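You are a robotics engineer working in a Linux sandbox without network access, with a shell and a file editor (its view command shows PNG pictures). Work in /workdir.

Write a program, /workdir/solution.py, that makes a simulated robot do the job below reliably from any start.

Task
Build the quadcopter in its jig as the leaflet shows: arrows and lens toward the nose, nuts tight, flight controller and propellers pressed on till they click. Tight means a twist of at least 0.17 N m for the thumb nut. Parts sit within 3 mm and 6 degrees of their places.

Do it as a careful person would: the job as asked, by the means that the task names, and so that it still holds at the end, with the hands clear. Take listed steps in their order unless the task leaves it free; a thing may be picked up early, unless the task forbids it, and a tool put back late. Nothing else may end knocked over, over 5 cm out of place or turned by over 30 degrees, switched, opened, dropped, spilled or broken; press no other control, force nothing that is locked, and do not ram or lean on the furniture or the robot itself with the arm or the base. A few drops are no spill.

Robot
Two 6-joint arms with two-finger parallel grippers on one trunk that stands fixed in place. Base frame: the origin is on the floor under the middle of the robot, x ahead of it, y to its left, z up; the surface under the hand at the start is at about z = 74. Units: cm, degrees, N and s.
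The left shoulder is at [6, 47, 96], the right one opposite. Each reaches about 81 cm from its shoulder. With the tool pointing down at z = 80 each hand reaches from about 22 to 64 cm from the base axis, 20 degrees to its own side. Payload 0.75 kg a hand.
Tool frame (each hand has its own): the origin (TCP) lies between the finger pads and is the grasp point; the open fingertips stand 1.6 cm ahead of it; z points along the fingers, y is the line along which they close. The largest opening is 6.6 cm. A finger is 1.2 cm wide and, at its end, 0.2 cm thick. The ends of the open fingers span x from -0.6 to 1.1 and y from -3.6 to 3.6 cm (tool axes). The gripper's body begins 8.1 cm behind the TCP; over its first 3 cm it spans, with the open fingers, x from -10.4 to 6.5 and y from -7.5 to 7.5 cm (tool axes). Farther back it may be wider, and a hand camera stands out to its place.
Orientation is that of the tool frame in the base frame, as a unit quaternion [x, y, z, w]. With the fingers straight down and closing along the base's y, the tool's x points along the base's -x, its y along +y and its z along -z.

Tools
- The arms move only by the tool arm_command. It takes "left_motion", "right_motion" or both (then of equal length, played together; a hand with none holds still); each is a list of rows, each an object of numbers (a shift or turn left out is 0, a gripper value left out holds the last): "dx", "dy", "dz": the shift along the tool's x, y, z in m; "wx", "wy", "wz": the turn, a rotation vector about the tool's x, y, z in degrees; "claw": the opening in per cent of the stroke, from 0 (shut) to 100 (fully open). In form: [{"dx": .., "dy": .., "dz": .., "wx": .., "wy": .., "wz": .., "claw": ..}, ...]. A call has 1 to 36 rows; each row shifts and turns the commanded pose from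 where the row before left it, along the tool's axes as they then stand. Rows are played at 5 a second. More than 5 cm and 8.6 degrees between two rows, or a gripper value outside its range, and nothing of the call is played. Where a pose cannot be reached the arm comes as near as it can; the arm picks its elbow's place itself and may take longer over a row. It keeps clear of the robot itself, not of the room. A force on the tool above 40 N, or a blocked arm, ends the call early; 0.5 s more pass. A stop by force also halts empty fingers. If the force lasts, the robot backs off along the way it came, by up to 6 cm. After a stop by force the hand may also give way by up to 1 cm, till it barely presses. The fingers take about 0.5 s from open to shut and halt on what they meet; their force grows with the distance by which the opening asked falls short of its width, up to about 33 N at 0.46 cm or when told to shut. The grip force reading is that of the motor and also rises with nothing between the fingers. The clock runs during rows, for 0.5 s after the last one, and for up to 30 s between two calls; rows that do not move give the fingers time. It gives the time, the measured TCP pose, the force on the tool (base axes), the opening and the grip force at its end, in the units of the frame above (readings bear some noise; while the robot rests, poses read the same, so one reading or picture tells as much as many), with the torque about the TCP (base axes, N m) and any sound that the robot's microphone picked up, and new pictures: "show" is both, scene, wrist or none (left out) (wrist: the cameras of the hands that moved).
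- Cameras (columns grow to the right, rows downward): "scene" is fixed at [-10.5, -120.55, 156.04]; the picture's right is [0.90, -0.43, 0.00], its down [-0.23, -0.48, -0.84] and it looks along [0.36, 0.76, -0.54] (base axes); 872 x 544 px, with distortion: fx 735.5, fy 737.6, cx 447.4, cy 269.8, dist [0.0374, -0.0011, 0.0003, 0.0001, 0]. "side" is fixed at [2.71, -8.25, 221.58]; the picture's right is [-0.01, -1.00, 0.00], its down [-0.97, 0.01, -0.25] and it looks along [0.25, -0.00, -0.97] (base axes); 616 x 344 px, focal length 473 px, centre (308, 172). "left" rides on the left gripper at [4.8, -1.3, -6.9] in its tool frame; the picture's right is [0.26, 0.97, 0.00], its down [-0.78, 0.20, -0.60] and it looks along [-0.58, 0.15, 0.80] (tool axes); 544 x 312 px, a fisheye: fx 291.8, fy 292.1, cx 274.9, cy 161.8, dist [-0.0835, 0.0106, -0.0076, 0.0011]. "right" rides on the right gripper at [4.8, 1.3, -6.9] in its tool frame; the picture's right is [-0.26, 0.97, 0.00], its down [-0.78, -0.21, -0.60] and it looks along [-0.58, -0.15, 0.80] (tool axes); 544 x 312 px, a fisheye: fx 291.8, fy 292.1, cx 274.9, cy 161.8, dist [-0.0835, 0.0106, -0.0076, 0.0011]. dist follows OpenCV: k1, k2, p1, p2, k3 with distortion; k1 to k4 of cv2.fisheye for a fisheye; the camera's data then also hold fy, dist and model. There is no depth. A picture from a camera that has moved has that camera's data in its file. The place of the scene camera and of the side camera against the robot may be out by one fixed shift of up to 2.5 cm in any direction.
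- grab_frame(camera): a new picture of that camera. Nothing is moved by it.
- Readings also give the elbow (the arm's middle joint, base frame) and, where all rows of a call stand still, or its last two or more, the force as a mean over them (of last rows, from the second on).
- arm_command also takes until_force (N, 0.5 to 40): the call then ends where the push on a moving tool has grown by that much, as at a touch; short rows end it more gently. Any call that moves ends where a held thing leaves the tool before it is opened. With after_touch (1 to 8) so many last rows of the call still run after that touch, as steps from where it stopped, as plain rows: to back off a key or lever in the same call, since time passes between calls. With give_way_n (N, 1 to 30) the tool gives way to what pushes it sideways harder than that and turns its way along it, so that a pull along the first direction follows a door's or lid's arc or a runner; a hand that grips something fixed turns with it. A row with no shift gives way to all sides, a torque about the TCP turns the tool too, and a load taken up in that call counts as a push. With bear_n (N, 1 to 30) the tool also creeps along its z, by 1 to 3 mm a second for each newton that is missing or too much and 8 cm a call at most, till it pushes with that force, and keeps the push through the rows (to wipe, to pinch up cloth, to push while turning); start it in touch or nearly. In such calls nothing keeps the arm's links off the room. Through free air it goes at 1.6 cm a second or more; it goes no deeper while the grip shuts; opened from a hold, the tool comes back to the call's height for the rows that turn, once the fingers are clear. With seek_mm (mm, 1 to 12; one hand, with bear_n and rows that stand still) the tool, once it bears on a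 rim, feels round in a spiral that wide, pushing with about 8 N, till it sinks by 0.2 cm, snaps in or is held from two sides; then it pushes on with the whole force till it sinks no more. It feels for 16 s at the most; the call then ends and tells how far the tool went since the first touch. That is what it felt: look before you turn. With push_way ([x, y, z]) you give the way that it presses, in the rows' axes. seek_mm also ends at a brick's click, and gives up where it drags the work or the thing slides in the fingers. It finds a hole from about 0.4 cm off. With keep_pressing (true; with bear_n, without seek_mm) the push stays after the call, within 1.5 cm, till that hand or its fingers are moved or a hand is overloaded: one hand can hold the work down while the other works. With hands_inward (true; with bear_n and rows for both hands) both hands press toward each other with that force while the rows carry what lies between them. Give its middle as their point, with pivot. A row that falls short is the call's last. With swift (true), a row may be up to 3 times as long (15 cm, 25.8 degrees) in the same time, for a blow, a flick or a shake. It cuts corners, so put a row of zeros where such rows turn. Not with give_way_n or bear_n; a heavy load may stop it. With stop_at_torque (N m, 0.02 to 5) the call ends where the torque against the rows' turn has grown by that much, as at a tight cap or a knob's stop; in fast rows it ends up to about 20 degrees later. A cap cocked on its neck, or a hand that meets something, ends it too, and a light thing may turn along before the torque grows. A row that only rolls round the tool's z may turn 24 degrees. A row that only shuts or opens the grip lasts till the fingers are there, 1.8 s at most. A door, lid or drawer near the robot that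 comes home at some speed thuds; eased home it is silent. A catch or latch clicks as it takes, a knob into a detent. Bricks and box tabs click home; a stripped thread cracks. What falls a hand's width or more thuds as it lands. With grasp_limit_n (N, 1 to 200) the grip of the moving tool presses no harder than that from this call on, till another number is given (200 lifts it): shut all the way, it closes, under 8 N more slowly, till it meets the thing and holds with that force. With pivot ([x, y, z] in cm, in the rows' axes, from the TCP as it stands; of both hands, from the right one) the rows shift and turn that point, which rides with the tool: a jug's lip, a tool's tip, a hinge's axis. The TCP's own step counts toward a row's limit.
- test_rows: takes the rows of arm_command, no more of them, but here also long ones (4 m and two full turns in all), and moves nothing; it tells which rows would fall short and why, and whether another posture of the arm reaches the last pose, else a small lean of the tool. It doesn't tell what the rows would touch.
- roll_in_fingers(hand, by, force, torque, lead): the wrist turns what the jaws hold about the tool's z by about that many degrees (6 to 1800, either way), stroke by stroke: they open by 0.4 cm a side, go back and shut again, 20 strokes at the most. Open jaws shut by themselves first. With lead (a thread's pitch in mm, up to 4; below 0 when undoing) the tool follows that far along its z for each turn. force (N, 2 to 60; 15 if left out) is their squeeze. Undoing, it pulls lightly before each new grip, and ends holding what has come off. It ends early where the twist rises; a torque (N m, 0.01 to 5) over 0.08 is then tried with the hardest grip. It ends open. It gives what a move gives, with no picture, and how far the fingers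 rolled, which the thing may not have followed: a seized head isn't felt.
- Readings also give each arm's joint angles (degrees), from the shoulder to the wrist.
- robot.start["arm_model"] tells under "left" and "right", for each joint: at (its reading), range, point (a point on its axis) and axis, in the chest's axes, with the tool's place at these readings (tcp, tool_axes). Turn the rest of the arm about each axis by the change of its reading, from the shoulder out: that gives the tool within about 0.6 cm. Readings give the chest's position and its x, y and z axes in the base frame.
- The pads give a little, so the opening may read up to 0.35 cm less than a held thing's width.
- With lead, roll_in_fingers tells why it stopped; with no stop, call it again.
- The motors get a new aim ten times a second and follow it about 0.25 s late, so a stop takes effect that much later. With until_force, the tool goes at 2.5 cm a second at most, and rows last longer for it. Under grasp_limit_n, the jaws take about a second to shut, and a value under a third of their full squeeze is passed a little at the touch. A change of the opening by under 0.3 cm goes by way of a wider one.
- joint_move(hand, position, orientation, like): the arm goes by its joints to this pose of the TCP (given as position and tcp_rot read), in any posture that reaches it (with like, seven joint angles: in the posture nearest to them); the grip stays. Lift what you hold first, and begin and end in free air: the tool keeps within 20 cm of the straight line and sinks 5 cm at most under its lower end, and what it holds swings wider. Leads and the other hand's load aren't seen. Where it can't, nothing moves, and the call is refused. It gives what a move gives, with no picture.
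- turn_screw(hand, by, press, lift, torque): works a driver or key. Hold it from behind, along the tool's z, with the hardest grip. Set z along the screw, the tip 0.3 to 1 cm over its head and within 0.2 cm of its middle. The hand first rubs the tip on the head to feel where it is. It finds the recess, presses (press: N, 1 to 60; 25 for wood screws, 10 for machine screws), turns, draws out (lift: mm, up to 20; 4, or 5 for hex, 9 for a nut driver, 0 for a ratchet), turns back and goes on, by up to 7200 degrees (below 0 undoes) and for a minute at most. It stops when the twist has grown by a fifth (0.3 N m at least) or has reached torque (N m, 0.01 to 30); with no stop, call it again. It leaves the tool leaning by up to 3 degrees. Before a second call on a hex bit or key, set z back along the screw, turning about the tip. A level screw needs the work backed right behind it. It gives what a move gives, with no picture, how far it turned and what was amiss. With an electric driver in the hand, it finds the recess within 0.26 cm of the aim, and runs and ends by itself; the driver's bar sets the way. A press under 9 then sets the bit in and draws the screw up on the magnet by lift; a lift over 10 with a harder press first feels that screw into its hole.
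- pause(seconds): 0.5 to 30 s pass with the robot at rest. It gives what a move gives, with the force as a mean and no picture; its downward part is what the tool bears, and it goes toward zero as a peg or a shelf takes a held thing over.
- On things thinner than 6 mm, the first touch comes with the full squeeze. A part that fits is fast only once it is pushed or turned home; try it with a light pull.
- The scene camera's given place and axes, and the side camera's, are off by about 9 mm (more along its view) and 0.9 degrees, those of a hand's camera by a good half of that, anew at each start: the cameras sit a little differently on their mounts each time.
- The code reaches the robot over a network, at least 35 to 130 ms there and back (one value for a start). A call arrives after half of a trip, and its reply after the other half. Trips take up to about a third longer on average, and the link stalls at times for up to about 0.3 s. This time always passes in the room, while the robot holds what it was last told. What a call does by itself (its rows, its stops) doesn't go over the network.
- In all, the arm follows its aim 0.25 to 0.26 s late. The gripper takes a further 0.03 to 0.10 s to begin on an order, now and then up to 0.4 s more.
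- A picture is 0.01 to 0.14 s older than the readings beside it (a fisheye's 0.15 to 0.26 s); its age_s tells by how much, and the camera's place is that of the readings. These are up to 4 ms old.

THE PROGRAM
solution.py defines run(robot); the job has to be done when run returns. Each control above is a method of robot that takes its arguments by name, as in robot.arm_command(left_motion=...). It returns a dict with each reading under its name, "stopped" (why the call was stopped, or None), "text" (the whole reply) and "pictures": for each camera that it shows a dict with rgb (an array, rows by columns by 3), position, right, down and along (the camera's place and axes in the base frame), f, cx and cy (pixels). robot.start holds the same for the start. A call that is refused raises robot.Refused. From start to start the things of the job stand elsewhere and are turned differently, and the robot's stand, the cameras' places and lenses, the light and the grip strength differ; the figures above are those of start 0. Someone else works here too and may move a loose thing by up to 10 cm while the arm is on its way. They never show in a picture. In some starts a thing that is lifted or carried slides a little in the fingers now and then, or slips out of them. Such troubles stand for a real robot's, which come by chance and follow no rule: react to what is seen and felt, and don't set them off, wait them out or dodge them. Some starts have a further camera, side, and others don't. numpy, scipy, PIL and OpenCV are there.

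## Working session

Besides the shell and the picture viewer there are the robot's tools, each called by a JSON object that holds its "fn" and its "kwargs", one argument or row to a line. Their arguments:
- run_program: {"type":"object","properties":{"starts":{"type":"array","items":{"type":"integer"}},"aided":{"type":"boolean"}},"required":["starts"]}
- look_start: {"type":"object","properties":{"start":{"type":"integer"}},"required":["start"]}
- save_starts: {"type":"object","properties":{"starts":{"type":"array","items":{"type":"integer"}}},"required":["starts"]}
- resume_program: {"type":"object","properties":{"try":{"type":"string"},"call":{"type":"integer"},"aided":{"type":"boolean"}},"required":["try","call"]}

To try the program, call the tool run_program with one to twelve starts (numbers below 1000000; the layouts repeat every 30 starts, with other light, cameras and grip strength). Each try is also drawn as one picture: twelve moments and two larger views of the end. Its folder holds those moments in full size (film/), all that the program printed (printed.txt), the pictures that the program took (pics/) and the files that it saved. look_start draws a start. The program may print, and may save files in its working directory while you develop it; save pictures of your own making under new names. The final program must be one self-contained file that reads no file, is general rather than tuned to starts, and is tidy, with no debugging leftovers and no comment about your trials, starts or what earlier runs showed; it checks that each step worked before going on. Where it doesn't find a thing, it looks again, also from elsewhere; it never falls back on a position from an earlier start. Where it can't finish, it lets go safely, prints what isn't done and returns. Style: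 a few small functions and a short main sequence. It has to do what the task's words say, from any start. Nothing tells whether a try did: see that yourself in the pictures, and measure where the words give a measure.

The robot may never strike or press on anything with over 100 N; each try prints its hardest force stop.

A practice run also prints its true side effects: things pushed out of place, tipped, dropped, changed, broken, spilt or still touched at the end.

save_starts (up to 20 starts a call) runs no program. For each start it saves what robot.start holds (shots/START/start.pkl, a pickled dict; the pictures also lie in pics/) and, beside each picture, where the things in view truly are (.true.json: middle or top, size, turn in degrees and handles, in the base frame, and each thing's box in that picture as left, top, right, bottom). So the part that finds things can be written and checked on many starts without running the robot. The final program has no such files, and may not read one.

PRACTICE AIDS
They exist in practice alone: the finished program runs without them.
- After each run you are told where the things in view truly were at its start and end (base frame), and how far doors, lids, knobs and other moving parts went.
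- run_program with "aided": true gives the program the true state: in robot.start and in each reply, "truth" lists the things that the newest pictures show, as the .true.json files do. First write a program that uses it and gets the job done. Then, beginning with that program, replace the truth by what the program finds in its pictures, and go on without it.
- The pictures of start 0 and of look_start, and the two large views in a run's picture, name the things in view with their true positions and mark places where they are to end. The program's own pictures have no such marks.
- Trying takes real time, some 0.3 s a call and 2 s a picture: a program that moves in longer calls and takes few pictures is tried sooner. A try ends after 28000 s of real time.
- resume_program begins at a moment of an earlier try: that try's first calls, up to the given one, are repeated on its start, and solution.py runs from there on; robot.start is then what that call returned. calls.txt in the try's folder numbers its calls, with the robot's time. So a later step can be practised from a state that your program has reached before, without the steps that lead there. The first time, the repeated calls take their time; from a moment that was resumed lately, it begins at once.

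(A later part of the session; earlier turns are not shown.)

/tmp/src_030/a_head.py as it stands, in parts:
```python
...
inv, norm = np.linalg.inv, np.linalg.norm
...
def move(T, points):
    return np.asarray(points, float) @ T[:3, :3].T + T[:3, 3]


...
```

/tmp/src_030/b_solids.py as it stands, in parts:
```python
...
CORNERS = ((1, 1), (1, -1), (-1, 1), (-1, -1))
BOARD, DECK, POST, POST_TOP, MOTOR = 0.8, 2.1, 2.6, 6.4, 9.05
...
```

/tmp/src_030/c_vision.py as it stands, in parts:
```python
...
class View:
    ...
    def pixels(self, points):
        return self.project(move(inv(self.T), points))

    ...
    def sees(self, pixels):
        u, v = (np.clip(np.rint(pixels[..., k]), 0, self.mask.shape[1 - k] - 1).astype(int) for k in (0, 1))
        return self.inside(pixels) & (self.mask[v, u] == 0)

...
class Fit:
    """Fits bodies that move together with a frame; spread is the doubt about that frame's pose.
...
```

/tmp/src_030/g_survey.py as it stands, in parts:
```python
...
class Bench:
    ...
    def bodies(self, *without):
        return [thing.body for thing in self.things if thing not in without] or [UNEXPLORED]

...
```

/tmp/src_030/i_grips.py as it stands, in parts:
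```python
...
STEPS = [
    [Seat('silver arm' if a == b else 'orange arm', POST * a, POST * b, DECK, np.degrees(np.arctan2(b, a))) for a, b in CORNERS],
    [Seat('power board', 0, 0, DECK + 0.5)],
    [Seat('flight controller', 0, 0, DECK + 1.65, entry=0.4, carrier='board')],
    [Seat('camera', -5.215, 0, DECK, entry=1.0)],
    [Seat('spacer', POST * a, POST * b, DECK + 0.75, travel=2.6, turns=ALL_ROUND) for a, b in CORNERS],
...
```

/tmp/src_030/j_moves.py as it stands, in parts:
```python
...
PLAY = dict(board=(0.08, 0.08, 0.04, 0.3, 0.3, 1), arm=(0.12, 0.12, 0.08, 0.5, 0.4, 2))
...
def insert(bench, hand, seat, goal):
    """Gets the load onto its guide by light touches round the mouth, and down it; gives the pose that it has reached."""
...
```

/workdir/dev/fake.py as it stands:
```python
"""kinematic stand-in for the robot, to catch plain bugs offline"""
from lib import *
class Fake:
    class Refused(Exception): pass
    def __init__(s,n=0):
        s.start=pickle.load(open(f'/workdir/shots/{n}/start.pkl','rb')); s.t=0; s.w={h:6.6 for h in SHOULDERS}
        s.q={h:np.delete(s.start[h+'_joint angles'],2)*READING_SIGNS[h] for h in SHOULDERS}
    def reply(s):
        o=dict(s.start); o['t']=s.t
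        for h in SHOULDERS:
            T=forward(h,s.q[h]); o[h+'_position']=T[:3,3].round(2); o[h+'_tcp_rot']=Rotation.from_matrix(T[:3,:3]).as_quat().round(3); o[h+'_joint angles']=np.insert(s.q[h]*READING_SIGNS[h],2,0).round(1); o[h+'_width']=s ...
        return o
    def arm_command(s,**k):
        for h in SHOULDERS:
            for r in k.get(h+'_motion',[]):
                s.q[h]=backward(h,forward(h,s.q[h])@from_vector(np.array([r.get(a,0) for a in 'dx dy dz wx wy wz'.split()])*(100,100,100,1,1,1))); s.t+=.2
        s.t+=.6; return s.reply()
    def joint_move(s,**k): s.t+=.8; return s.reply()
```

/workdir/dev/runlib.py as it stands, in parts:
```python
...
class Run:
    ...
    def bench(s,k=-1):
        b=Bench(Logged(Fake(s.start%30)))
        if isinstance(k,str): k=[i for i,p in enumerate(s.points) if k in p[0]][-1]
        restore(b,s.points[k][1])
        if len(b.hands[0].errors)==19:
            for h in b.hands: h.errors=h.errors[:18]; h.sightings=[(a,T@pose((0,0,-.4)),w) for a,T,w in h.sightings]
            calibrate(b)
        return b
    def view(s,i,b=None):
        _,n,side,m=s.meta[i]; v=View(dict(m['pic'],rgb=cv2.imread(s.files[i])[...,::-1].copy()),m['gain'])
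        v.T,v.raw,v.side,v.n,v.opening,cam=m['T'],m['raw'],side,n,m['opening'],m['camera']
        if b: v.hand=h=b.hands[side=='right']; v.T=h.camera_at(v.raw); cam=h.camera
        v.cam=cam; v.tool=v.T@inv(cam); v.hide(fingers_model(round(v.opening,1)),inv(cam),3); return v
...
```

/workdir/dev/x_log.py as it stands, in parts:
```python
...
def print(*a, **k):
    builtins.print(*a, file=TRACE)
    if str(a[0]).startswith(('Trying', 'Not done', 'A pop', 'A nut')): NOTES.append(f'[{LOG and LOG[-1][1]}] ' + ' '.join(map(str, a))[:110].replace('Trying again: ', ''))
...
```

View /workdir/runs/030_start116/film.png

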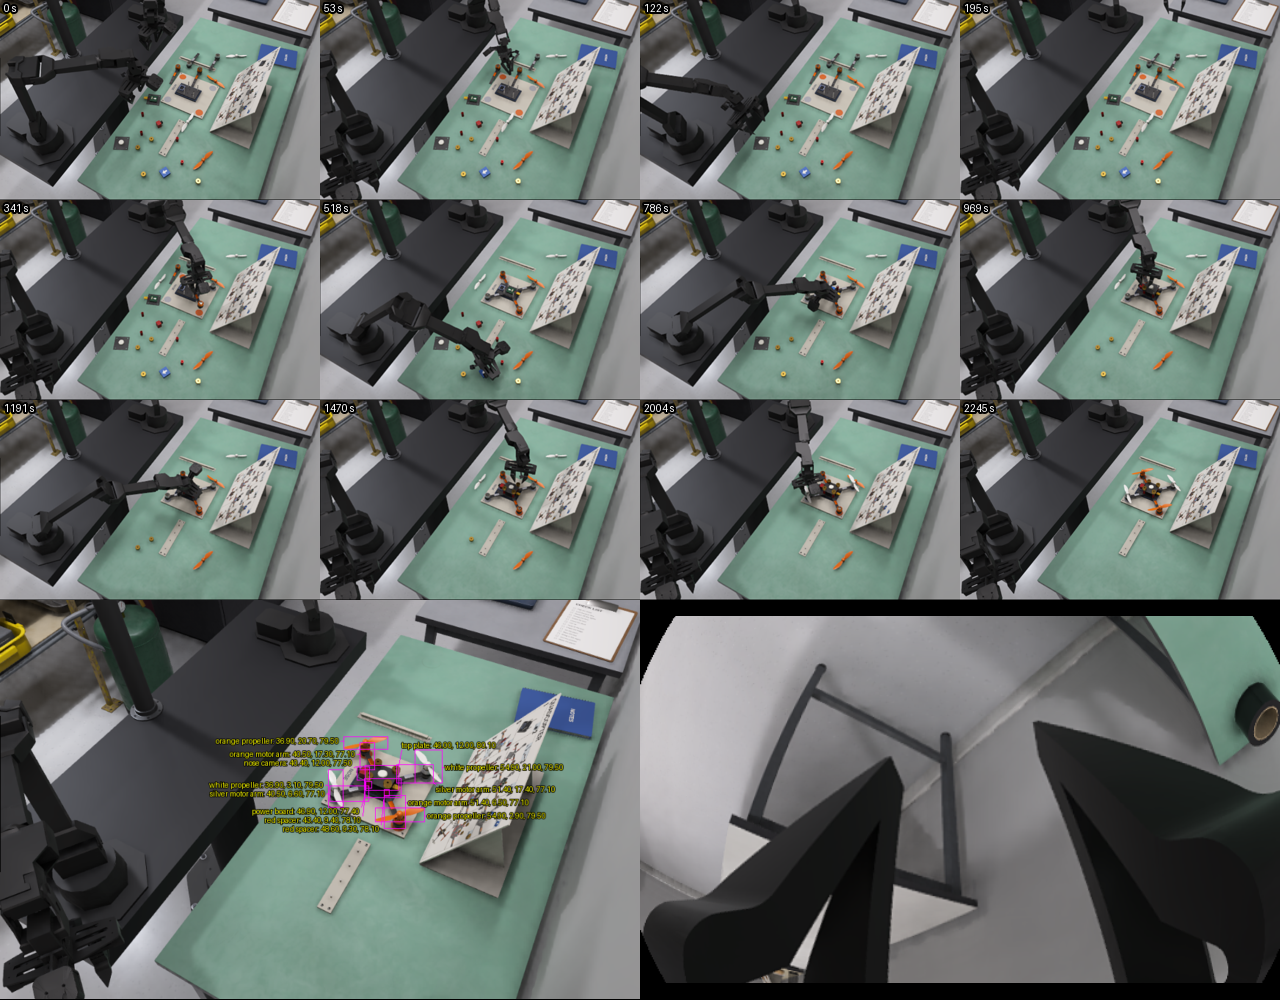

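```bash
cd /workdir; cat > /tmp/yaw.py <<'E'
import sys; sys.path.insert(0,'/workdir/dev')
from runlib import *
import builtins
for name in sys.argv[1:]:
    r=Run(name); pts=[(p[1]['n'],i,p[0]) for i,p in enumerate(r.points)]
    out={k:{} for k in range(4)}; cache={}
    for i,e in enumerate(r.meta):
        n=e[1]; prev=[p for p in pts if p[0]<=n]
        if not prev: continue
        k=prev[-1][1]
        if k not in cache: cache[k]=r.bench(k)
        b=cache[k]
        if len(b.filled)<1 or (len(b.filled)>=12 and len(b.filled)<16 and i%2): continue
        v=r.view(i); built=[t for t in b.things if t.mounted and t.kind not in('arm','propeller')]; f=None
        for a,seat in enumerate(STEPS[0]):
            if seat not in b.filled: continue
            t=b.filled[seat]; m=move(t.T,[[MOTOR,0,2],[MOTOR,1.5,0],[MOTOR,-1.5,0]])
            if not v.sees(v.pixels(m)).all() or norm(m[0]-v.T[:3,3])>24: continue
            f=f or Fit(v,[t.body for t in built],b.jig.T,(.15,.15,.1,.2,.2,.3),b.bodies(*built),8)
            if f.score<.45: break
            T=f.T@inv(b.jig.T)@t.T; g=Fit(v,[(t.model,T)],T,PLAY['arm'],b.bodies(t),14,2.)
            if g.score>.45: out[a].setdefault(len(b.filled),[]).append(move(inv(T)@g.T,(MOTOR,0,2))[1]/MOTOR*57.3)
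    builtins.print(name)
    for a in out: builtins.print('  ',CORNERS[a],' '.join(f'{k}:{x[0]:.1f}'+(f'>{x[-1]:.1f}' if len(x)>1 else '') for k,x in out[a].items()))
E
python3 /tmp/yaw.py 030_start114 030_start116 030_start99 > /tmp/o1 2>&1 & python3 /tmp/yaw.py 030_start118 030_start119 030_start100 > /tmp/o2 2>&1; wait; cat /tmp/o1 /tmp/o2
```

```text
030_start114
   (1, 1) 4:0.3 8:0.4>0.4 9:0.5 14:0.2>0.3 15:0.1>0.2
   (1, -1) 3:0.1>0.1 4:0.1 8:0.2 10:0.1 11:0.1 14:0.2 20:0.1
   (-1, 1) 12:1.3>1.6 15:1.6>2.2 18:1.5
   (-1, -1) 1:0.2>-0.0 6:0.3>0.3 7:0.4>0.0 8:0.2>-0.1 17:0.0>0.5
030_start116
   (1, 1) 1:-0.3>0.1 2:-0.1 6:-0.2 10:-0.2>-0.2 11:-0.2 15:0.7>0.6 17:0.3>0.3 19:0.8>0.4
   (1, -1) 2:-0.1>-0.1 3:-0.1 7:-0.3>-0.3 8:-0.2>0.0 9:0.1
   (-1, 1) 8:0.6>0.6 9:0.6>0.7 10:0.7 12:1.4>1.0 13:0.8>0.9 19:1.4>1.5
   (-1, -1) 3:-0.1>-0.2 4:-0.7 5:-0.4>-0.5 6:-0.3>-0.2 10:-0.5>-0.4 13:-2.0>-1.0 14:-2.0 15:-1.5 16:-1.1 18:-1.6>-1.1 19:-1.5>-1.2
030_start99
   (1, 1) 10:-0.1 11:0.1 12:-0.3>-0.2 15:1.0>1.3 20:0.9
   (1, -1) 3:0.8>0.7 4:0.8 7:0.1>0.7 8:0.7>0.4 9:0.3>0.6 10:0.6>0.5 11:0.6 14:0.1>0.6 15:0.1>0.1
   (-1, 1) 3:-0.5>-0.4 4:-0.5 5:-0.3 6:-0.6>-0.7 7:-0.6>-0.4 8:-0.6 9:-0.1>-0.2 10:-0.2 13:-1.7>-0.9 14:-1.2 17:-1.0
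   (-1, -1) 6:-0.2>-0.2 8:-0.7 12:-0.4 18:-1.1>-1.0
030_start118
   (1, 1) 1:-0.4>-0.1 3:-0.3>-0.3 4:-0.4 8:-1.3>-1.2 9:-1.4 12:-1.3>-2.2 15:-1.2>-1.7 16:-1.8 20:-1.6
   (1, -1) 5:0.9>1.1 6:0.7>0.7 7:0.9>1.0 8:0.9 9:1.0>0.9 10:1.0 12:0.8 13:2.0 14:1.9>1.3 15:1.3
   (-1, 1) 2:1.1>1.0 3:0.7 5:1.0>1.3 6:1.4>1.5 7:1.5 10:1.8>1.8 11:1.7 14:1.9>1.9 16:1.9 17:1.7>1.8
   (-1, -1) 5:0.3>0.3 6:0.3>0.3 12:0.3>0.5 15:0.1 18:0.2
030_start119
   (1, 1) 3:0.6 8:0.7>0.8 9:0.8 14:1.1>1.1 16:1.3 17:1.1 19:1.2
   (1, -1) 2:-0.2>-0.3 3:-0.3 10:-0.1>-0.1 11:-0.1 13:-0.2 15:-0.8>-0.5 20:-0.8
   (-1, 1) 3:0.6>0.7 4:0.6 15:2.2>2.3 18:1.8
   (-1, -1) 6:-1.0>-0.9 7:-0.8 10:-1.1 12:-1.2 13:-2.3>-2.4 17:-2.2
030_start100
   (1, 1) 2:0.5 3:0.5>0.5 4:0.6 13:0.7>1.0
   (1, -1) 1:-0.4>-0.4 2:-0.4>-0.2 7:-0.5>-0.5 8:-0.4 16:0.4
   (-1, 1) 10:0.4>0.4 12:0.6 16:1.2 19:1.2
   (-1, -1) 17:0.1
```

```bash
cd /workdir; ls; ls src dev; wc -l src/*.py; ls runs | tail -15; diff -r src /tmp/src_030 && echo same
```

```text
dev
pics
runs
shots
solution.py
src
start0
dev:
build.py
calls.py
cam.py
dims.py
fake.py
fing.py
fitjig.py
fitparts.py
hid.py
ins.py
jigs.pkl
jigs.py
kin.py
lib.py
lint.py
mont.py
parts_par.py
picks.py
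pickshow.py
refit.py
runlib.py
show.py
sub.py
t_find.py
t_plan.py
t_survey.py
t_topple.py
track.py
v5.py
x_data.py
x_doubt.py
x_e1.py
x_e10.py
x_e2.py
x_e3.py
x_e4.py
x_e5.py
x_e6.py
x_e7.py
x_e8.py
x_e9.py
x_fric.py
x_job.py
x_keep.py
x_log.py
x_survey.py

src:
a_head.py
b_solids.py
c_vision.py
d_map.py
e_arm.py
f_space.py
g_survey.py
h_parts.py
i_grips.py
j_moves.py
k_job.py
   91 src/a_head.py
  138 src/b_solids.py
  244 src/c_vision.py
  145 src/d_map.py
  238 src/e_arm.py
   76 src/f_space.py
  162 src/g_survey.py
  125 src/h_parts.py
  182 src/i_grips.py
  353 src/j_moves.py
  233 src/k_job.py
 1987 total
029_start76
029_start77
029_start78
030_start100
030_start109
030_start111
030_start113
030_start114
030_start116
030_start117
030_start118
030_start119
030_start91
030_start93
030_start99
same
```

```bash
cd /workdir; cat src/k_job.py
```

```text
# ---------------------------------------------------------------- the job

MOST_MOVES, MOST_SETBACKS = 80, 11


def taking(bench, grips, thing, coming=(), usable=True):
    return Holding(grips, [(0, thing.T)], 3, [*bench.bodies(thing), *coming], usable)


def seating(bench, grips, seat):
    return Holding(grips, seat.goals(bench.jig.T), seat.entry + 1.5, bench.bodies(*loose(bench)), [grip.fine for grip in grips])


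def relay(bench, thing, seats, coming=(), limit=np.inf):
    """Moves a part to a free spot from which it can go to one of some seats, within a limit of cost; tells whether it did.

    A toppled part that can't be stood up as it lies is first laid another way round.
    """
    grips = grips_of(bench, thing.kind, TILTS + STEEP_TILTS * int(thing.toppled))
    bodies = [*bench.bodies(thing), *coming]
    source, spots = taking(bench, grips, thing), free_spots(bench, thing, bodies)

    def plans():
        for seat in (seat for seat in seats if seat.name == thing.name):
            yield plan_relay(source, seating(bench, grips, seat), spots, bodies)
        if thing.toppled and spots:
            halfway = free_spots(bench, thing, bodies, thing.T[:3, :3] if thing.T[2, 2] > -0.5 else rot('y', 90))
            yield plan_relay(source, Holding(grips, spots[::11], 4, bodies), halfway[::5], bodies)

    for cost, grip, spot in plans():
        if cost < limit:
            print('  relay', thing.name, thing.T[:2, 3].round(1), round(cost, 1), grip.hand.side, round(tilt_of(thing.T @ grip.tool)), to_vector(spot).round(1))  #D
            pick(bench, thing, grip)
            set_down(bench, grip.hand, spot)
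            return True
    return False


def bring_out(bench):
    """Moves a part that the growing quadcopter would cover or hem in; tells whether there was one."""
    coming = [(MODELS[seat.name], bench.jig.T @ seat.T) for seat in SEATS]
    for thing in (thing for thing in loose(bench) if thing.kind != 'arm'):
        grips = grips_of(bench, thing.kind)
        now, later = taking(bench, grips, thing).cheapest(), taking(bench, grips, thing, coming).cheapest()
        if (later > max(now + 1, 5) or covered(*thing.body, coming)) and relay(bench, thing, SEATS, coming):
            return True
    return False


def in_the_way(bench, thing, grip, goal):
    """The loose parts that a part at its goal would cover, or that it or the hand on it would meet."""
    points = np.r_[move(goal, surface(thing.model, 0.7)), move(goal @ grip.tool, gripper_points(grip.width + 1))]
    return [other for other in loose(bench) if other is not thing
            and (clearance(points, [other.body], 1, 0) < 0.5 or covered(*other.body, [(thing.model, goal)]))]


def finish_begun(bench, seats):
    """Fastens a part that a mishap has left on its seat; tells whether there was one."""
    for seat in seats:
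        goal = bench.jig.T @ seat.T
        for thing in loose(bench, seat.name):
            on_seat = norm((thing.T - lifted(goal, THREAD / 2))[:3, 3]) < 0.6 and thing.T[2, 2] > 0.99
            if on_seat and thing.kind == 'nut':
                screw_down(bench, thing, seat, goal)
                return True
            if on_seat and seat.carrier and (len(seat.turns) > 1 or abs(yaw_of(inv(goal) @ thing.T)) < 6):
                note_done(bench, thing, seat, goal @ flat(0, 0, 0, yaw_of(inv(goal) @ thing.T)))
                thing.doubted = True
                return True
    return False


def advance(bench, seats):
    """Makes the next move toward filling some seats."""
    if finish_begun(bench, seats) or (not bench.filled and bring_out(bench)):
        return
    grips, plans = grips_of(bench, seats[0].name.split()[-1]), []
    for name in dict.fromkeys(seat.name for seat in seats if loose(bench, seat.name)):
        things, own = loose(bench, name), [seat for seat in seats if seat.name == name]
        cost, i, j, grip, goal = plan_direct([taking(bench, grips, thing, usable=not thing.toppled) for thing in things],
                                             [seating(bench, grips, seat) for seat in own])
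        plans.append((cost, things[i], own[j], grip, goal))
    if not plans:
        bench.setbacks += 2
        raise Mishap(f'no {seats[0].name} is to be seen')
    cost, thing, seat, grip, goal = min(plans, key=lambda plan: plan[0])
    if cost == np.inf:
        if not any(relay(bench, thing, seats) for thing in loose(bench) if thing.name in {seat.name for seat in seats}):
            raise Mishap(f'no way was found to bring a {seat.name} to its place')
        return
    if cost > 7 and relay(bench, thing, [seat], limit=cost - 2):
        return
    if any(relay(bench, other, SEATS, [(thing.model, goal)]) for other in in_the_way(bench, thing, grip, goal)):
        return
    print('  mount', thing.name, thing.T[:2, 3].round(1), round(cost, 1), grip.hand.side, round(tilt_of(grip.tool)), to_vector(inv(bench.jig.T) @ goal).round(1))  #D
    pick(bench, thing, grip)
    mount(bench, grip.hand, seat, goal)


def doubted_seats(bench):
    """The seats whose parts may have popped loose: those near where a pop was heard, or else all that click."""
    clicked = [thing for seat, thing in bench.filled.items() if seat.carrier]
    for hand in bench.hands:
        while hand.pops:
            place = hand.pops.pop()
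            for thing in [thing for thing in clicked if norm(thing.T[:2, 3] - place) < 3] or clicked:
                thing.doubted = True
    return [seat for seat, thing in bench.filled.items() if thing.doubted]


def press_again(bench, seat):
    """Presses a part onto its carrier once more. If it doesn't click, it was still fast."""
    thing = bench.filled[seat]
    goal, grips = thing.T, grips_of(bench, thing.kind)
    options = taking(bench, grips, thing, usable=[grip.fine for grip in grips])
    if options.cheapest() == np.inf:
        print(f'A pop was heard, but the {thing.name} is out of reach and was not pressed again.')
        thing.doubted = False
        return
    grip = grips[options.least.argmin()]
    print('  again', thing.name, grip.hand.side, round(tilt_of(grip.tool))); NOTES.append('again')  #D
    grasp(bench, thing, grip)
    grip.hand.clicked = False
    press_home(grip.hand, load_pose(grip.hand), (0.4, 0.8, 1.2))
    thing.doubted = False
    let_go(bench, grip.hand, thing)
    check_seat(bench, grip.hand, thing, seat, goal)


def put_aside(bench, hand):
    """Sets the load down on the handiest free spot, or else where it came from."""
    thing = hand.load
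    draw_up(bench, hand)
    bodies = bench.bodies(thing)
    spots = Holding([Grip(hand, inv(hand.held), hand.width)], [*free_spots(bench, thing, bodies), (20, thing.source)], 4, bodies)
    set_down(bench, hand, spots.poses[spots.costs.argmin()] if spots.cheapest() < np.inf else thing.source)


def free_hands(bench):
    """Leaves both hands empty and above the work."""
    for hand in bench.hands:
        if hand.load:
            put_aside(bench, hand)
        elif hand.T[2, 3] < TABLE + 11:
            hand.relax()
            hand.fingers(hand.opening + 0.7)
            hand.line(lifted(hand.T, 5))


def find_again(bench, thing):
    """Looks for a lost part round its last place and on the open seats."""
    away = norm(cell_centres() - thing.middle[:2], axis=2)
    views, yaws = [], len(KINDS[thing.kind].yaws)
    guesses = [Thing(thing.name, T) for T in [thing.T] + [
        lifted(goal, THREAD / 2) for seat in SEATS if seat.name == thing.name and seat not in bench.filled
        for _, goal in seat.goals(bench.jig.T)[:min(yaws, 12)]]]
    guesses[0].doubt = np.diag(np.square([0.4, 0.4, 0.4, 5, 5, 6]))
    scan(bench, (away < 11) & (cell_centres()[..., 0] > 24), views, 1.8)
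    find(bench, views, away < 17, guesses)


def open_seats(bench):
    """The empty seats of the leaflet's first unfinished step."""
    return next((seats for step in STEPS if (seats := [seat for seat in step if seat not in bench.filled])), [])


def recover(bench):
    """Gets ready to go on after a mishap."""
    free_hands(bench)
    while bench.lost:
        find_again(bench, bench.lost[-1])
        bench.lost.pop()
    needed = {seat.name for seat in open_seats(bench)}
    if bench.things and (bench.setbacks % 4 == 0 or needed & set(missing(bench, PARTS))):
        survey(bench)


def note_mishap(bench, mishap):
    print('Trying again:', mishap)
    if isinstance(mishap, Lost) and mishap.thing in bench.things:
        bench.things.remove(mishap.thing)
        bench.filled = {seat: thing for seat, thing in bench.filled.items() if thing is not mishap.thing}
        bench.lost.append(mishap.thing)
    bench.setbacks += 1
    checkpoint(bench, f'MISHAP {mishap}')  #D
    if not isinstance(mishap, Mishap): traceback.print_exc(file=TRACE)  #D


def build(bench):
    """Fills the seats in the leaflet's order, and gets over mishaps on the way."""
    troubled = False
    for _ in range(MOST_MOVES):
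        try:
            if troubled:
                recover(bench)
            troubled = False
            if not bench.things:
                survey(bench, learn_arms(bench))
            checkpoint(bench, f'ready {len(bench.filled)}')  #D
            if seats := doubted_seats(bench):
                press_again(bench, seats[0])
            elif seats := open_seats(bench):
                advance(bench, seats)
            else:
                return
        except bench.troubles as mishap:
            note_mishap(bench, mishap)
            troubled = True
            if bench.setbacks > MOST_SETBACKS:
                return


def withdraw(bench):
    for _ in range(3):
        try:
            free_hands(bench)
            for hand in sorted(bench.hands, key=lambda hand: hand.parked):
                bench.park(hand)
            return
        except bench.troubles as mishap:
            print('Trying again:', mishap)


def run(robot):
    bench = Bench(robot)
    try:
        build(bench)
    finally:
        withdraw(bench)
    undone = [seat.name for seat in SEATS if seat not in bench.filled or seat in doubted_seats(bench)]
    print('Not done: ' + ', '.join(undone) if undone else 'The quadcopter is built.')
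```

```bash
cd /workdir; cat src/j_moves.py
```

```text
# ---------------------------------------------------------------- picking up and setting down

HELD_DOUBT = np.array([0.12, 0.05, 0.12, 1.0, 2.5, 1.0])


def distance(A, B, model):
    """The most that any point of a model moves between two poses."""
    corners = model.ends[:, 0]
    return norm(move(A, corners) - move(B, corners), axis=1).max()


def see_load(bench, hand, view, fresh=False):
    """Finds how a fresh load lies in the fingers, or whether one has slid since; gives how far it has."""
    thing, tool = hand.load, view.T @ inv(hand.camera)
    pads, fits = tool @ pose((PAD_MIDDLE, 0, 1.1)), []
    for scale, reach, handicap in ((0.01, 2, 0.2 * fresh), (1, 12, 0.1), (4, 36, 0.25)):
        fit = Fit(view, [(thing.model, tool @ hand.held)], pads, scale * HELD_DOUBT, bench.bodies(thing), reach, 2.0)
        fits.append((fit.score - handicap, fit))
        if scale == 1 and max(fits[0][1].score, fit.score) > 0.55:
            break
    merit, fit = max(fits, key=lambda item: item[0])
    print('    load', [round(f.score, 2) for _, f in fits], fit.count, to_vector(inv(pads) @ fit.T).round(2))  #D
    before = hand.held
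    if merit > 0.2:
        hand.held = inv(tool) @ fit.T @ inv(pads) @ tool @ hand.held
    thing.T = tool @ hand.held
    return distance(before, hand.held, thing.model)


def see_thing(bench, hand, thing, reach):
    before = thing.T  #D
    score = observe(thing, hand.look(), bench.bodies(thing), reach)
    print('    see', thing.name, round(score, 2), to_vector(inv(before) @ thing.T).round(2))  #D
    return score


def grasp(bench, thing, grip):
    """Takes hold of a thing, looking at it on the way in."""
    hand, planned = grip.hand, thing.T
    above = (hand.reach(lifted(backed(planned @ grip.tool, back), up)) for back, up in ((6, 0), (4, 0), (2, 2), (0, 3)))
    bench.go(hand, next((q for q in above if q is not None), None), OPEN)
    thing.reset_doubt()
    if see_thing(bench, hand, thing, 24) < 0.35:
        raise Lost(thing, 'is not where it was')
    room = finger_room(thing.T @ grip.tool, grip.width, bench.bodies(thing))
    if not room or hand.reach(thing.T @ grip.tool) is None:
        raise Mishap(f'the {thing.name} needs another grip')
    hand.line(lifted(thing.T @ grip.tool, 2.0), opening=grip.width + 2 * max(room - 0.15, 0.25))
    if see_thing(bench, hand, thing, 10) < 0.35:
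        raise Lost(thing, 'is not under the fingers')
    hand.close_in(thing.T @ grip.tool)
    if see_thing(bench, hand, thing, 8) < 0.25:
        raise Lost(thing, 'is not between the fingers')
    held = inv(hand.T) @ thing.T
    hand.fingers(0)
    print('    opening', hand.opening, 'held', to_vector(grip.tool @ held).round(2))  #D
    if abs(hand.opening - grip.width + 0.1) > 0.35:
        hand.fingers(grip.width + 2 * room)
        raise Lost(thing, 'was missed')
    hand.width, hand.held = grip.width, pose((0, inv(grip.tool)[1, 3] - held[1, 3], 0)) @ held


def pick(bench, thing, grip):
    grasp(bench, thing, grip)
    grip.hand.load, thing.source = thing, thing.T
    draw_up(bench, grip.hand)
    see_load(bench, grip.hand, grip.hand.look(), fresh=True)


def load_pose(hand):
    return hand.T @ hand.held


def covered(model, T, bodies):
    """Whether some bodies are in the way of a thing that is lifted from this pose."""
    points = move(T, surface(model, 0.7))
    return clearance(np.concatenate([points + (0, 0, up) for up in np.arange(0.7, 7, 0.3)]), bodies, 1, 0) < 0.3


def draw_up(bench, hand):
    """Lifts the load: clear of the posts, or first sideways out from under what has been built."""
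    model, T, built = hand.load.model, load_pose(hand), [thing.body for thing in bench.filled.values()]
    x, y, z = move(inv(bench.jig.T), T[:3, 3])
    if z < DECK and covered(model, T, built):
        points = np.r_[move(T, surface(model, 0.7)), move(hand.T, gripper_points(hand.opening))] + (0, 0, 0.4)
        shifts = (rot('z', angle) @ (way, 0, 0) for way in (1.5, 3, 5, 8) for angle in range(0, 360, 20))
        for shift in (shift for shift in shifts if not covered(model, pose(shift) @ T, built)):
            if all(clearance(points + share * shift, bench.bodies(hand.load), 1) > 0.1 for share in (0.25, 0.5, 0.75, 1)):
                hand.step(lifted(hand.T, 0.4))
                hand.line(pose(shift) @ hand.T)
                break
    hand.line(lifted(hand.T, max(2.5, (POST_TOP + 1 - z) * (max(abs(x), abs(y)) < 4))))


def lower(hand, goal, height):
    """Steps the load down to a height over a pose; gives how far off that it ends."""
    hand.step(lifted(goal, height) @ inv(hand.held), steady=True)
    miss = (load_pose(hand) - lifted(goal, height))[:3, 3]
    print('    lower %.2f' % height, (10 * miss).round(1), hand.reply[f'{hand.side}_contact_force'])  #D
    return miss


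def descend(hand, goal, depths):
    """Lowers the load to ever greater depths under a pose for as long as it follows; gives the depth reached."""
    for depth in depths:
        lag = lower(hand, goal, -depth)[2]
        if lag > (0.26 if depth < 1 else 0.6):
            break
    return depth - lag


def carry(bench, hand, goal, height):
    """Brings the load to a height over its goal, and looks how it lies in the fingers then."""
    for _ in range(3):
        bench.go(hand, hand.reach(lifted(goal, height) @ inv(hand.held)))
        view = hand.look()
        if see_load(bench, hand, view) < 0.5:
            break
    return view


def open_up(bench, hand, thing):
    """Opens the fingers round a thing as far as there is room. What has clicked is kept pressed, as a pull would undo it."""
    if thing.mounted:
        hand.step(lifted(hand.T, -0.35), steady=True)
    else:
        hand.relax()
    hand.fingers(hand.opening + 2 * np.clip(finger_room(hand.T, hand.opening, bench.bodies(thing)) - 0.25, 0.3, 0.75))
    hand.step(lifted(hand.T, 1.8), steady=True)


def let_go(bench, hand, thing):
    if hand.load:
        thing.T, hand.load = load_pose(hand), None
    thing.reset_doubt()
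    open_up(bench, hand, thing)
    hand.line(lifted(hand.T, 1.7))


def set_down(bench, hand, spot):
    thing = hand.load
    carry(bench, hand, spot, 2.5)
    hand.step(lifted(spot, 1.0) @ inv(hand.held))
    descend(hand, spot, (-0.2, 0.15, 0.4, 0.65))
    let_go(bench, hand, thing)
    if see_thing(bench, hand, thing, 12) < 0.35:
        raise Lost(thing, 'is not where it was put')


# ---------------------------------------------------------------- mounting a part

PLAY = dict(board=(0.08, 0.08, 0.04, 0.3, 0.3, 1), arm=(0.12, 0.12, 0.08, 0.5, 0.4, 2))
PITCH, THREAD, NUT_WIDTH = 0.07, 0.42, HOLDS['nut'][0].width
FREE_TWIST, STIFF_TWIST, LEAST_TWIST = 0.08, 0.12, 0.17


def see_goal(bench, view, seat, goal):
    """A goal as this picture shows it: by the jig, and by the seat's carrier, since that has some play."""
    built = [thing for thing in bench.things if thing.mounted and thing.kind not in ('arm', 'propeller')]
    fit = Fit(view, [thing.body for thing in built], bench.jig.T, (0.15, 0.15, 0.1, 0.2, 0.2, 0.3), bench.bodies(*built), 8)
    print('    jig', round(fit.score, 2), fit.count, to_vector(inv(bench.jig.T) @ fit.T).round(2))  #D
    shift = fit.T @ inv(bench.jig.T) if fit.score > 0.35 else np.eye(4)
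    if seat.carrier:
        carrier = min((thing for thing in bench.things if thing.mounted and thing.kind == seat.carrier),
                      key=lambda thing: norm((thing.T - goal)[:2, 3]))
        T = shift @ carrier.T
        fit = Fit(view, [(carrier.model, T)], T, PLAY[seat.carrier], bench.bodies(carrier), 14, 2.0)
        print('    carrier', round(fit.score, 2), fit.count, to_vector(inv(T) @ fit.T).round(2))  #D
        shift = fit.T @ inv(carrier.T) if fit.score > 0.35 else shift
    return shift @ goal


def line_up(bench, hand, seat, goal, drifts):
    """Rehearses the way down just above the guide and notes the hand's drift; gives the guide's mouth as seen."""
    mouth = lifted(see_goal(bench, carry(bench, hand, goal, seat.entry + 1.4), seat, goal), seat.entry)
    for _ in range(2):
        aim = pose(-np.mean(drifts, 0)) @ mouth
        hand.step(lifted(aim, 1.4) @ inv(hand.held))
        drifts.append(lower(hand, aim, 0.7 if seat.name == 'nut' else 0.35))
        view = hand.look()
        see_load(bench, hand, view)
        mouth = lifted(see_goal(bench, view, seat, goal), seat.entry)
    return mouth


def feel_mouth(hand, mouth, drift):
    """Touches the guide beside its middle. A picture errs most along its line of sight, so the mouth is moved that way."""
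    aim = pose(0.5 * unit(hand.T[:3, 1] * (1, 1, 0)) - drift) @ mouth
    hand.step(lifted(aim, 0.85) @ inv(hand.held))
    depth = descend(hand, aim, (0.35, 0.6, 0.85)) + drift[2]
    sight = (load_pose(hand) - hand.T @ hand.camera)[:3, 3]
    print('   mouth lies deeper by', round(depth, 2))  #D
    return pose(-depth * np.r_[np.clip(0.7 * sight[:2] / sight[2], -0.8, 0.8), 1]) @ mouth if abs(depth) < 0.3 else mouth


def insert(bench, hand, seat, goal):
    """Gets the load onto its guide by light touches round the mouth, and down it; gives the pose that it has reached."""
    depths = [0.37] + [depth for depth in (0.7, 1.5, 2.5, 3.5) if depth < seat.travel - 0.1] + [seat.travel + 0.3]
    enough = max(0.12, min(0.7 * seat.travel, seat.travel - 0.15) if seat.carrier else seat.travel - 0.3)
    drifts, hand.clicked = [np.zeros(3)], False
    for attempt in range(32):
        if attempt % 8 == 0:
            mouth = feel_mouth(hand, line_up(bench, hand, seat, goal, drifts), np.mean(drifts, 0))
        offset = rot('z', 137.5 * attempt) @ (0.032 * attempt ** 0.5, 0, 0) - np.mean(drifts, 0) * (1, 1, 0)
        aim = pose(offset) @ mouth @ flat(0, 0, 0, 0.15 * attempt ** 0.5 * np.sin(attempt))
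        hand.step(lifted(aim, 0.85) @ inv(hand.held))
        depth = descend(hand, aim, depths)
        print('   attempt', attempt, 'offset', (10 * (aim - mouth)[:2, 3]).round(1), 'depth', round(depth, 2))  #D
        if hand.clicked or depth > enough:
            return lifted(aim, -seat.travel)
    raise Mishap(f'the {seat.name} does not go on')


def press_home(hand, goal, depths):
    """Presses the load ever harder toward a pose till it clicks."""
    for depth in depths:
        if not hand.clicked:
            lower(hand, goal, -depth)


def click_on(bench, hand, seat, goal):
    hand.clicked = False
    try:
        press_home(hand, insert(bench, hand, seat, goal), (0.6, 0.9, 1.2, 1.6, 2.0))
    except Mishap:
        if not hand.clicked:
            raise
    if not hand.clicked:
        raise Mishap(f'the {seat.name} does not click')


def longest_arc(bench, hand, nut, seated, tool):
    """The longest run of yaws through which a hand can turn a nut clockwise, with the tool at this pose to it."""
    yaws, points = np.arange(360, -360, -5), gripper_points(NUT_WIDTH + 0.7)
    tools = np.array([seated @ flat(0, 0, 0, yaw) @ tool for yaw in yaws])
    free = np.minimum(hand.margins(tools), hand.margins(lifted(tools, 2.5))).min(-1) > 3
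    for k in np.flatnonzero(free[:72]):
        free[k::72] = clearance(move(tools[k], points), bench.bodies(nut), 0.3) > 0.1
    yaws = max(np.split(yaws, np.flatnonzero(~(free[1:] & free[:-1])) + 1), key=len)
    return yaws[len(yaws) // 16::3][:19] if len(yaws) > 1 else np.zeros(1)


def turn(hand, axis, tool, yaws):
    """Turns what the fingers hold through some yaws, following its thread; gives the twist at the end."""
    hand.follow(backward(hand.side, np.array([axis @ flat(0, 0, PITCH * yaw / 360, yaw) @ tool for yaw in yaws])), swift=True)
    way = hand.T[:3, 2]
    return np.dot(hand.reply[f'{hand.side}_wrist_torque'], way) / way[2]


def start_nut(bench, hand, seat, goal):
    """Puts a nut on its post and turns it till its thread has caught."""
    yaws = longest_arc(bench, hand, hand.load, goal, inv(hand.held))
    goal = goal @ flat(0, 0, 0, yaws[0])
    insert(bench, hand, seat, goal)
    nut, axis = hand.load, lifted(flat(*load_pose(hand)[:3, 3], yaw_of(goal)), -0.2)
    nut.T, hand.load = lifted(goal, THREAD), None
    turn(hand, axis, inv(hand.held), yaws - yaws[0])
    let_go(bench, hand, nut)


def take_nut(bench, hand, nut, seated, tool):
    """Grips a nut on its post with the tool at this pose to its seat; gives the nut's pose."""
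    bench.go(hand, hand.reach(lifted(seated @ tool, 2.3)), NUT_WIDTH + 1)
    nut.T, nut.doubt = flat(*nut.T[:3, 3], yaw_of(seated)), np.diag(np.square([0.1, 0.1, 0.05, 0.1, 0.1, 0.01]))
    if see_thing(bench, hand, nut, 14) < 0.3:
        raise Lost(nut, 'has come off its post')
    axis = flat(*nut.T[:2, 3], max(nut.T[2, 3], seated[2, 3]), yaw_of(seated))
    hand.close_in(axis @ tool, 0.2)
    hand.fingers(0)
    return axis


def rises_of(twists):
    """How far each twist lies above those of the nut's free run, which are the wrist's own friction."""
    return twists - np.median(list(itertools.takewhile(lambda twist: twist < FREE_TWIST + 0.1, twists)))


def wrench(hand, axis, tool, yaws, twists):
    """Makes one stroke on a nut, or part of one if it comes to a stop, and notes the twists; tells whether it is tight."""
    slips = 0
    for piece in np.array_split(yaws[1:], (len(yaws) + 1) // 3):
        twists.append(turn(hand, lifted(axis, -0.1 - PITCH * yaws[0] / 360), tool, piece))
        second, highest = np.sort(rises_of(twists)[-6:])[-2:]
        if highest > LEAST_TWIST + 0.01 and second > LEAST_TWIST - 0.03:
            return True
        slips += slips > 0 or rises_of(twists)[-1] > STIFF_TWIST
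        if slips > 2 or hand.opening < NUT_WIDTH - 0.3:
            break
    return False


def tighten(bench, nut, seated):
    """Screws a nut down stroke by stroke till it is tight; gives the hand that did it."""
    ways = [(hand, tool, longest_arc(bench, hand, nut, seated, tool))
            for hand in bench.hands for tool in (HOLDS['nut'][0].tool(0, tilt, 0, 0) for tilt in TILTS if abs(tilt) < 40)]
    hand, tool, yaws = max(ways, key=lambda way: np.log(len(way[2])) - tilt_of(way[1]) / 35)
    if len(yaws) < 3:
        raise Mishap('a nut is out of reach')
    twists, stroke = [FREE_TWIST] * 4, yaws[0] - yaws[-1]
    print('   strokes', hand.side, round(tilt_of(tool)), stroke)  #D
    for _ in range(8 * 360 // stroke + 8):
        n = len(twists)  #D
        tight = wrench(hand, take_nut(bench, hand, nut, seated, flat(0, 0, 0, yaws[0]) @ tool), tool, yaws, twists)
        print('    stroke z %.2f' % (nut.T[2, 3] - seated[2, 3]), np.round(twists[n:], 2), hand.opening)  #D
        open_up(bench, hand, nut)
        if tight:
            return hand
        if (rises_of(twists) > STIFF_TWIST).sum() > 11:
            print(f'A nut turns no further, but the fingers slip on it at {rises_of(twists).max():.2f} N m.')
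            return hand
        nut.T = lifted(nut.T, max(-PITCH * stroke / 360, seated[2, 3] - nut.T[2, 3]))
    raise Lost(nut, 'does not come tight')


def check_seat(bench, hand, thing, seat, goal):
    """Makes sure by a picture that a part sits in its place."""
    view = hand.look()
    thing.T = seen = see_goal(bench, view, seat, goal)
    thing.doubt = np.diag(np.square([0.15, 0.15, 0.15, 1.5, 1.5, 3]))
    score = observe(thing, view, bench.bodies(thing))
    off = to_vector(inv(seen) @ thing.T)
    print('   check', thing.name, round(score, 2), off.round(2))  #D
    if score < 0.3 or norm(off[:3]) > 0.45 or norm(off[3:5]) > 6:
        raise Lost(thing, 'does not sit in its place')
    note_done(bench, thing, seat, goal)
    bench.setbacks = 0


def note_done(bench, thing, seat, goal):
    thing.T, thing.mounted, bench.filled[seat] = goal, True, thing


def screw_down(bench, nut, seat, goal):
    check_seat(bench, tighten(bench, nut, goal), nut, seat, goal)


def mount(bench, hand, seat, goal):
    """Fits the load to its seat."""
    thing = hand.load
    checkpoint(bench, 'picked ' + thing.name)  #D
    if thing.kind == 'nut':
        start_nut(bench, hand, seat, goal)
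        return screw_down(bench, thing, seat, goal)
    if seat.carrier:
        click_on(bench, hand, seat, goal)
        hand.load = None
        note_done(bench, thing, seat, goal)
    else:
        insert(bench, hand, seat, goal)
    let_go(bench, hand, thing)
    check_seat(bench, hand, thing, seat, goal)
```

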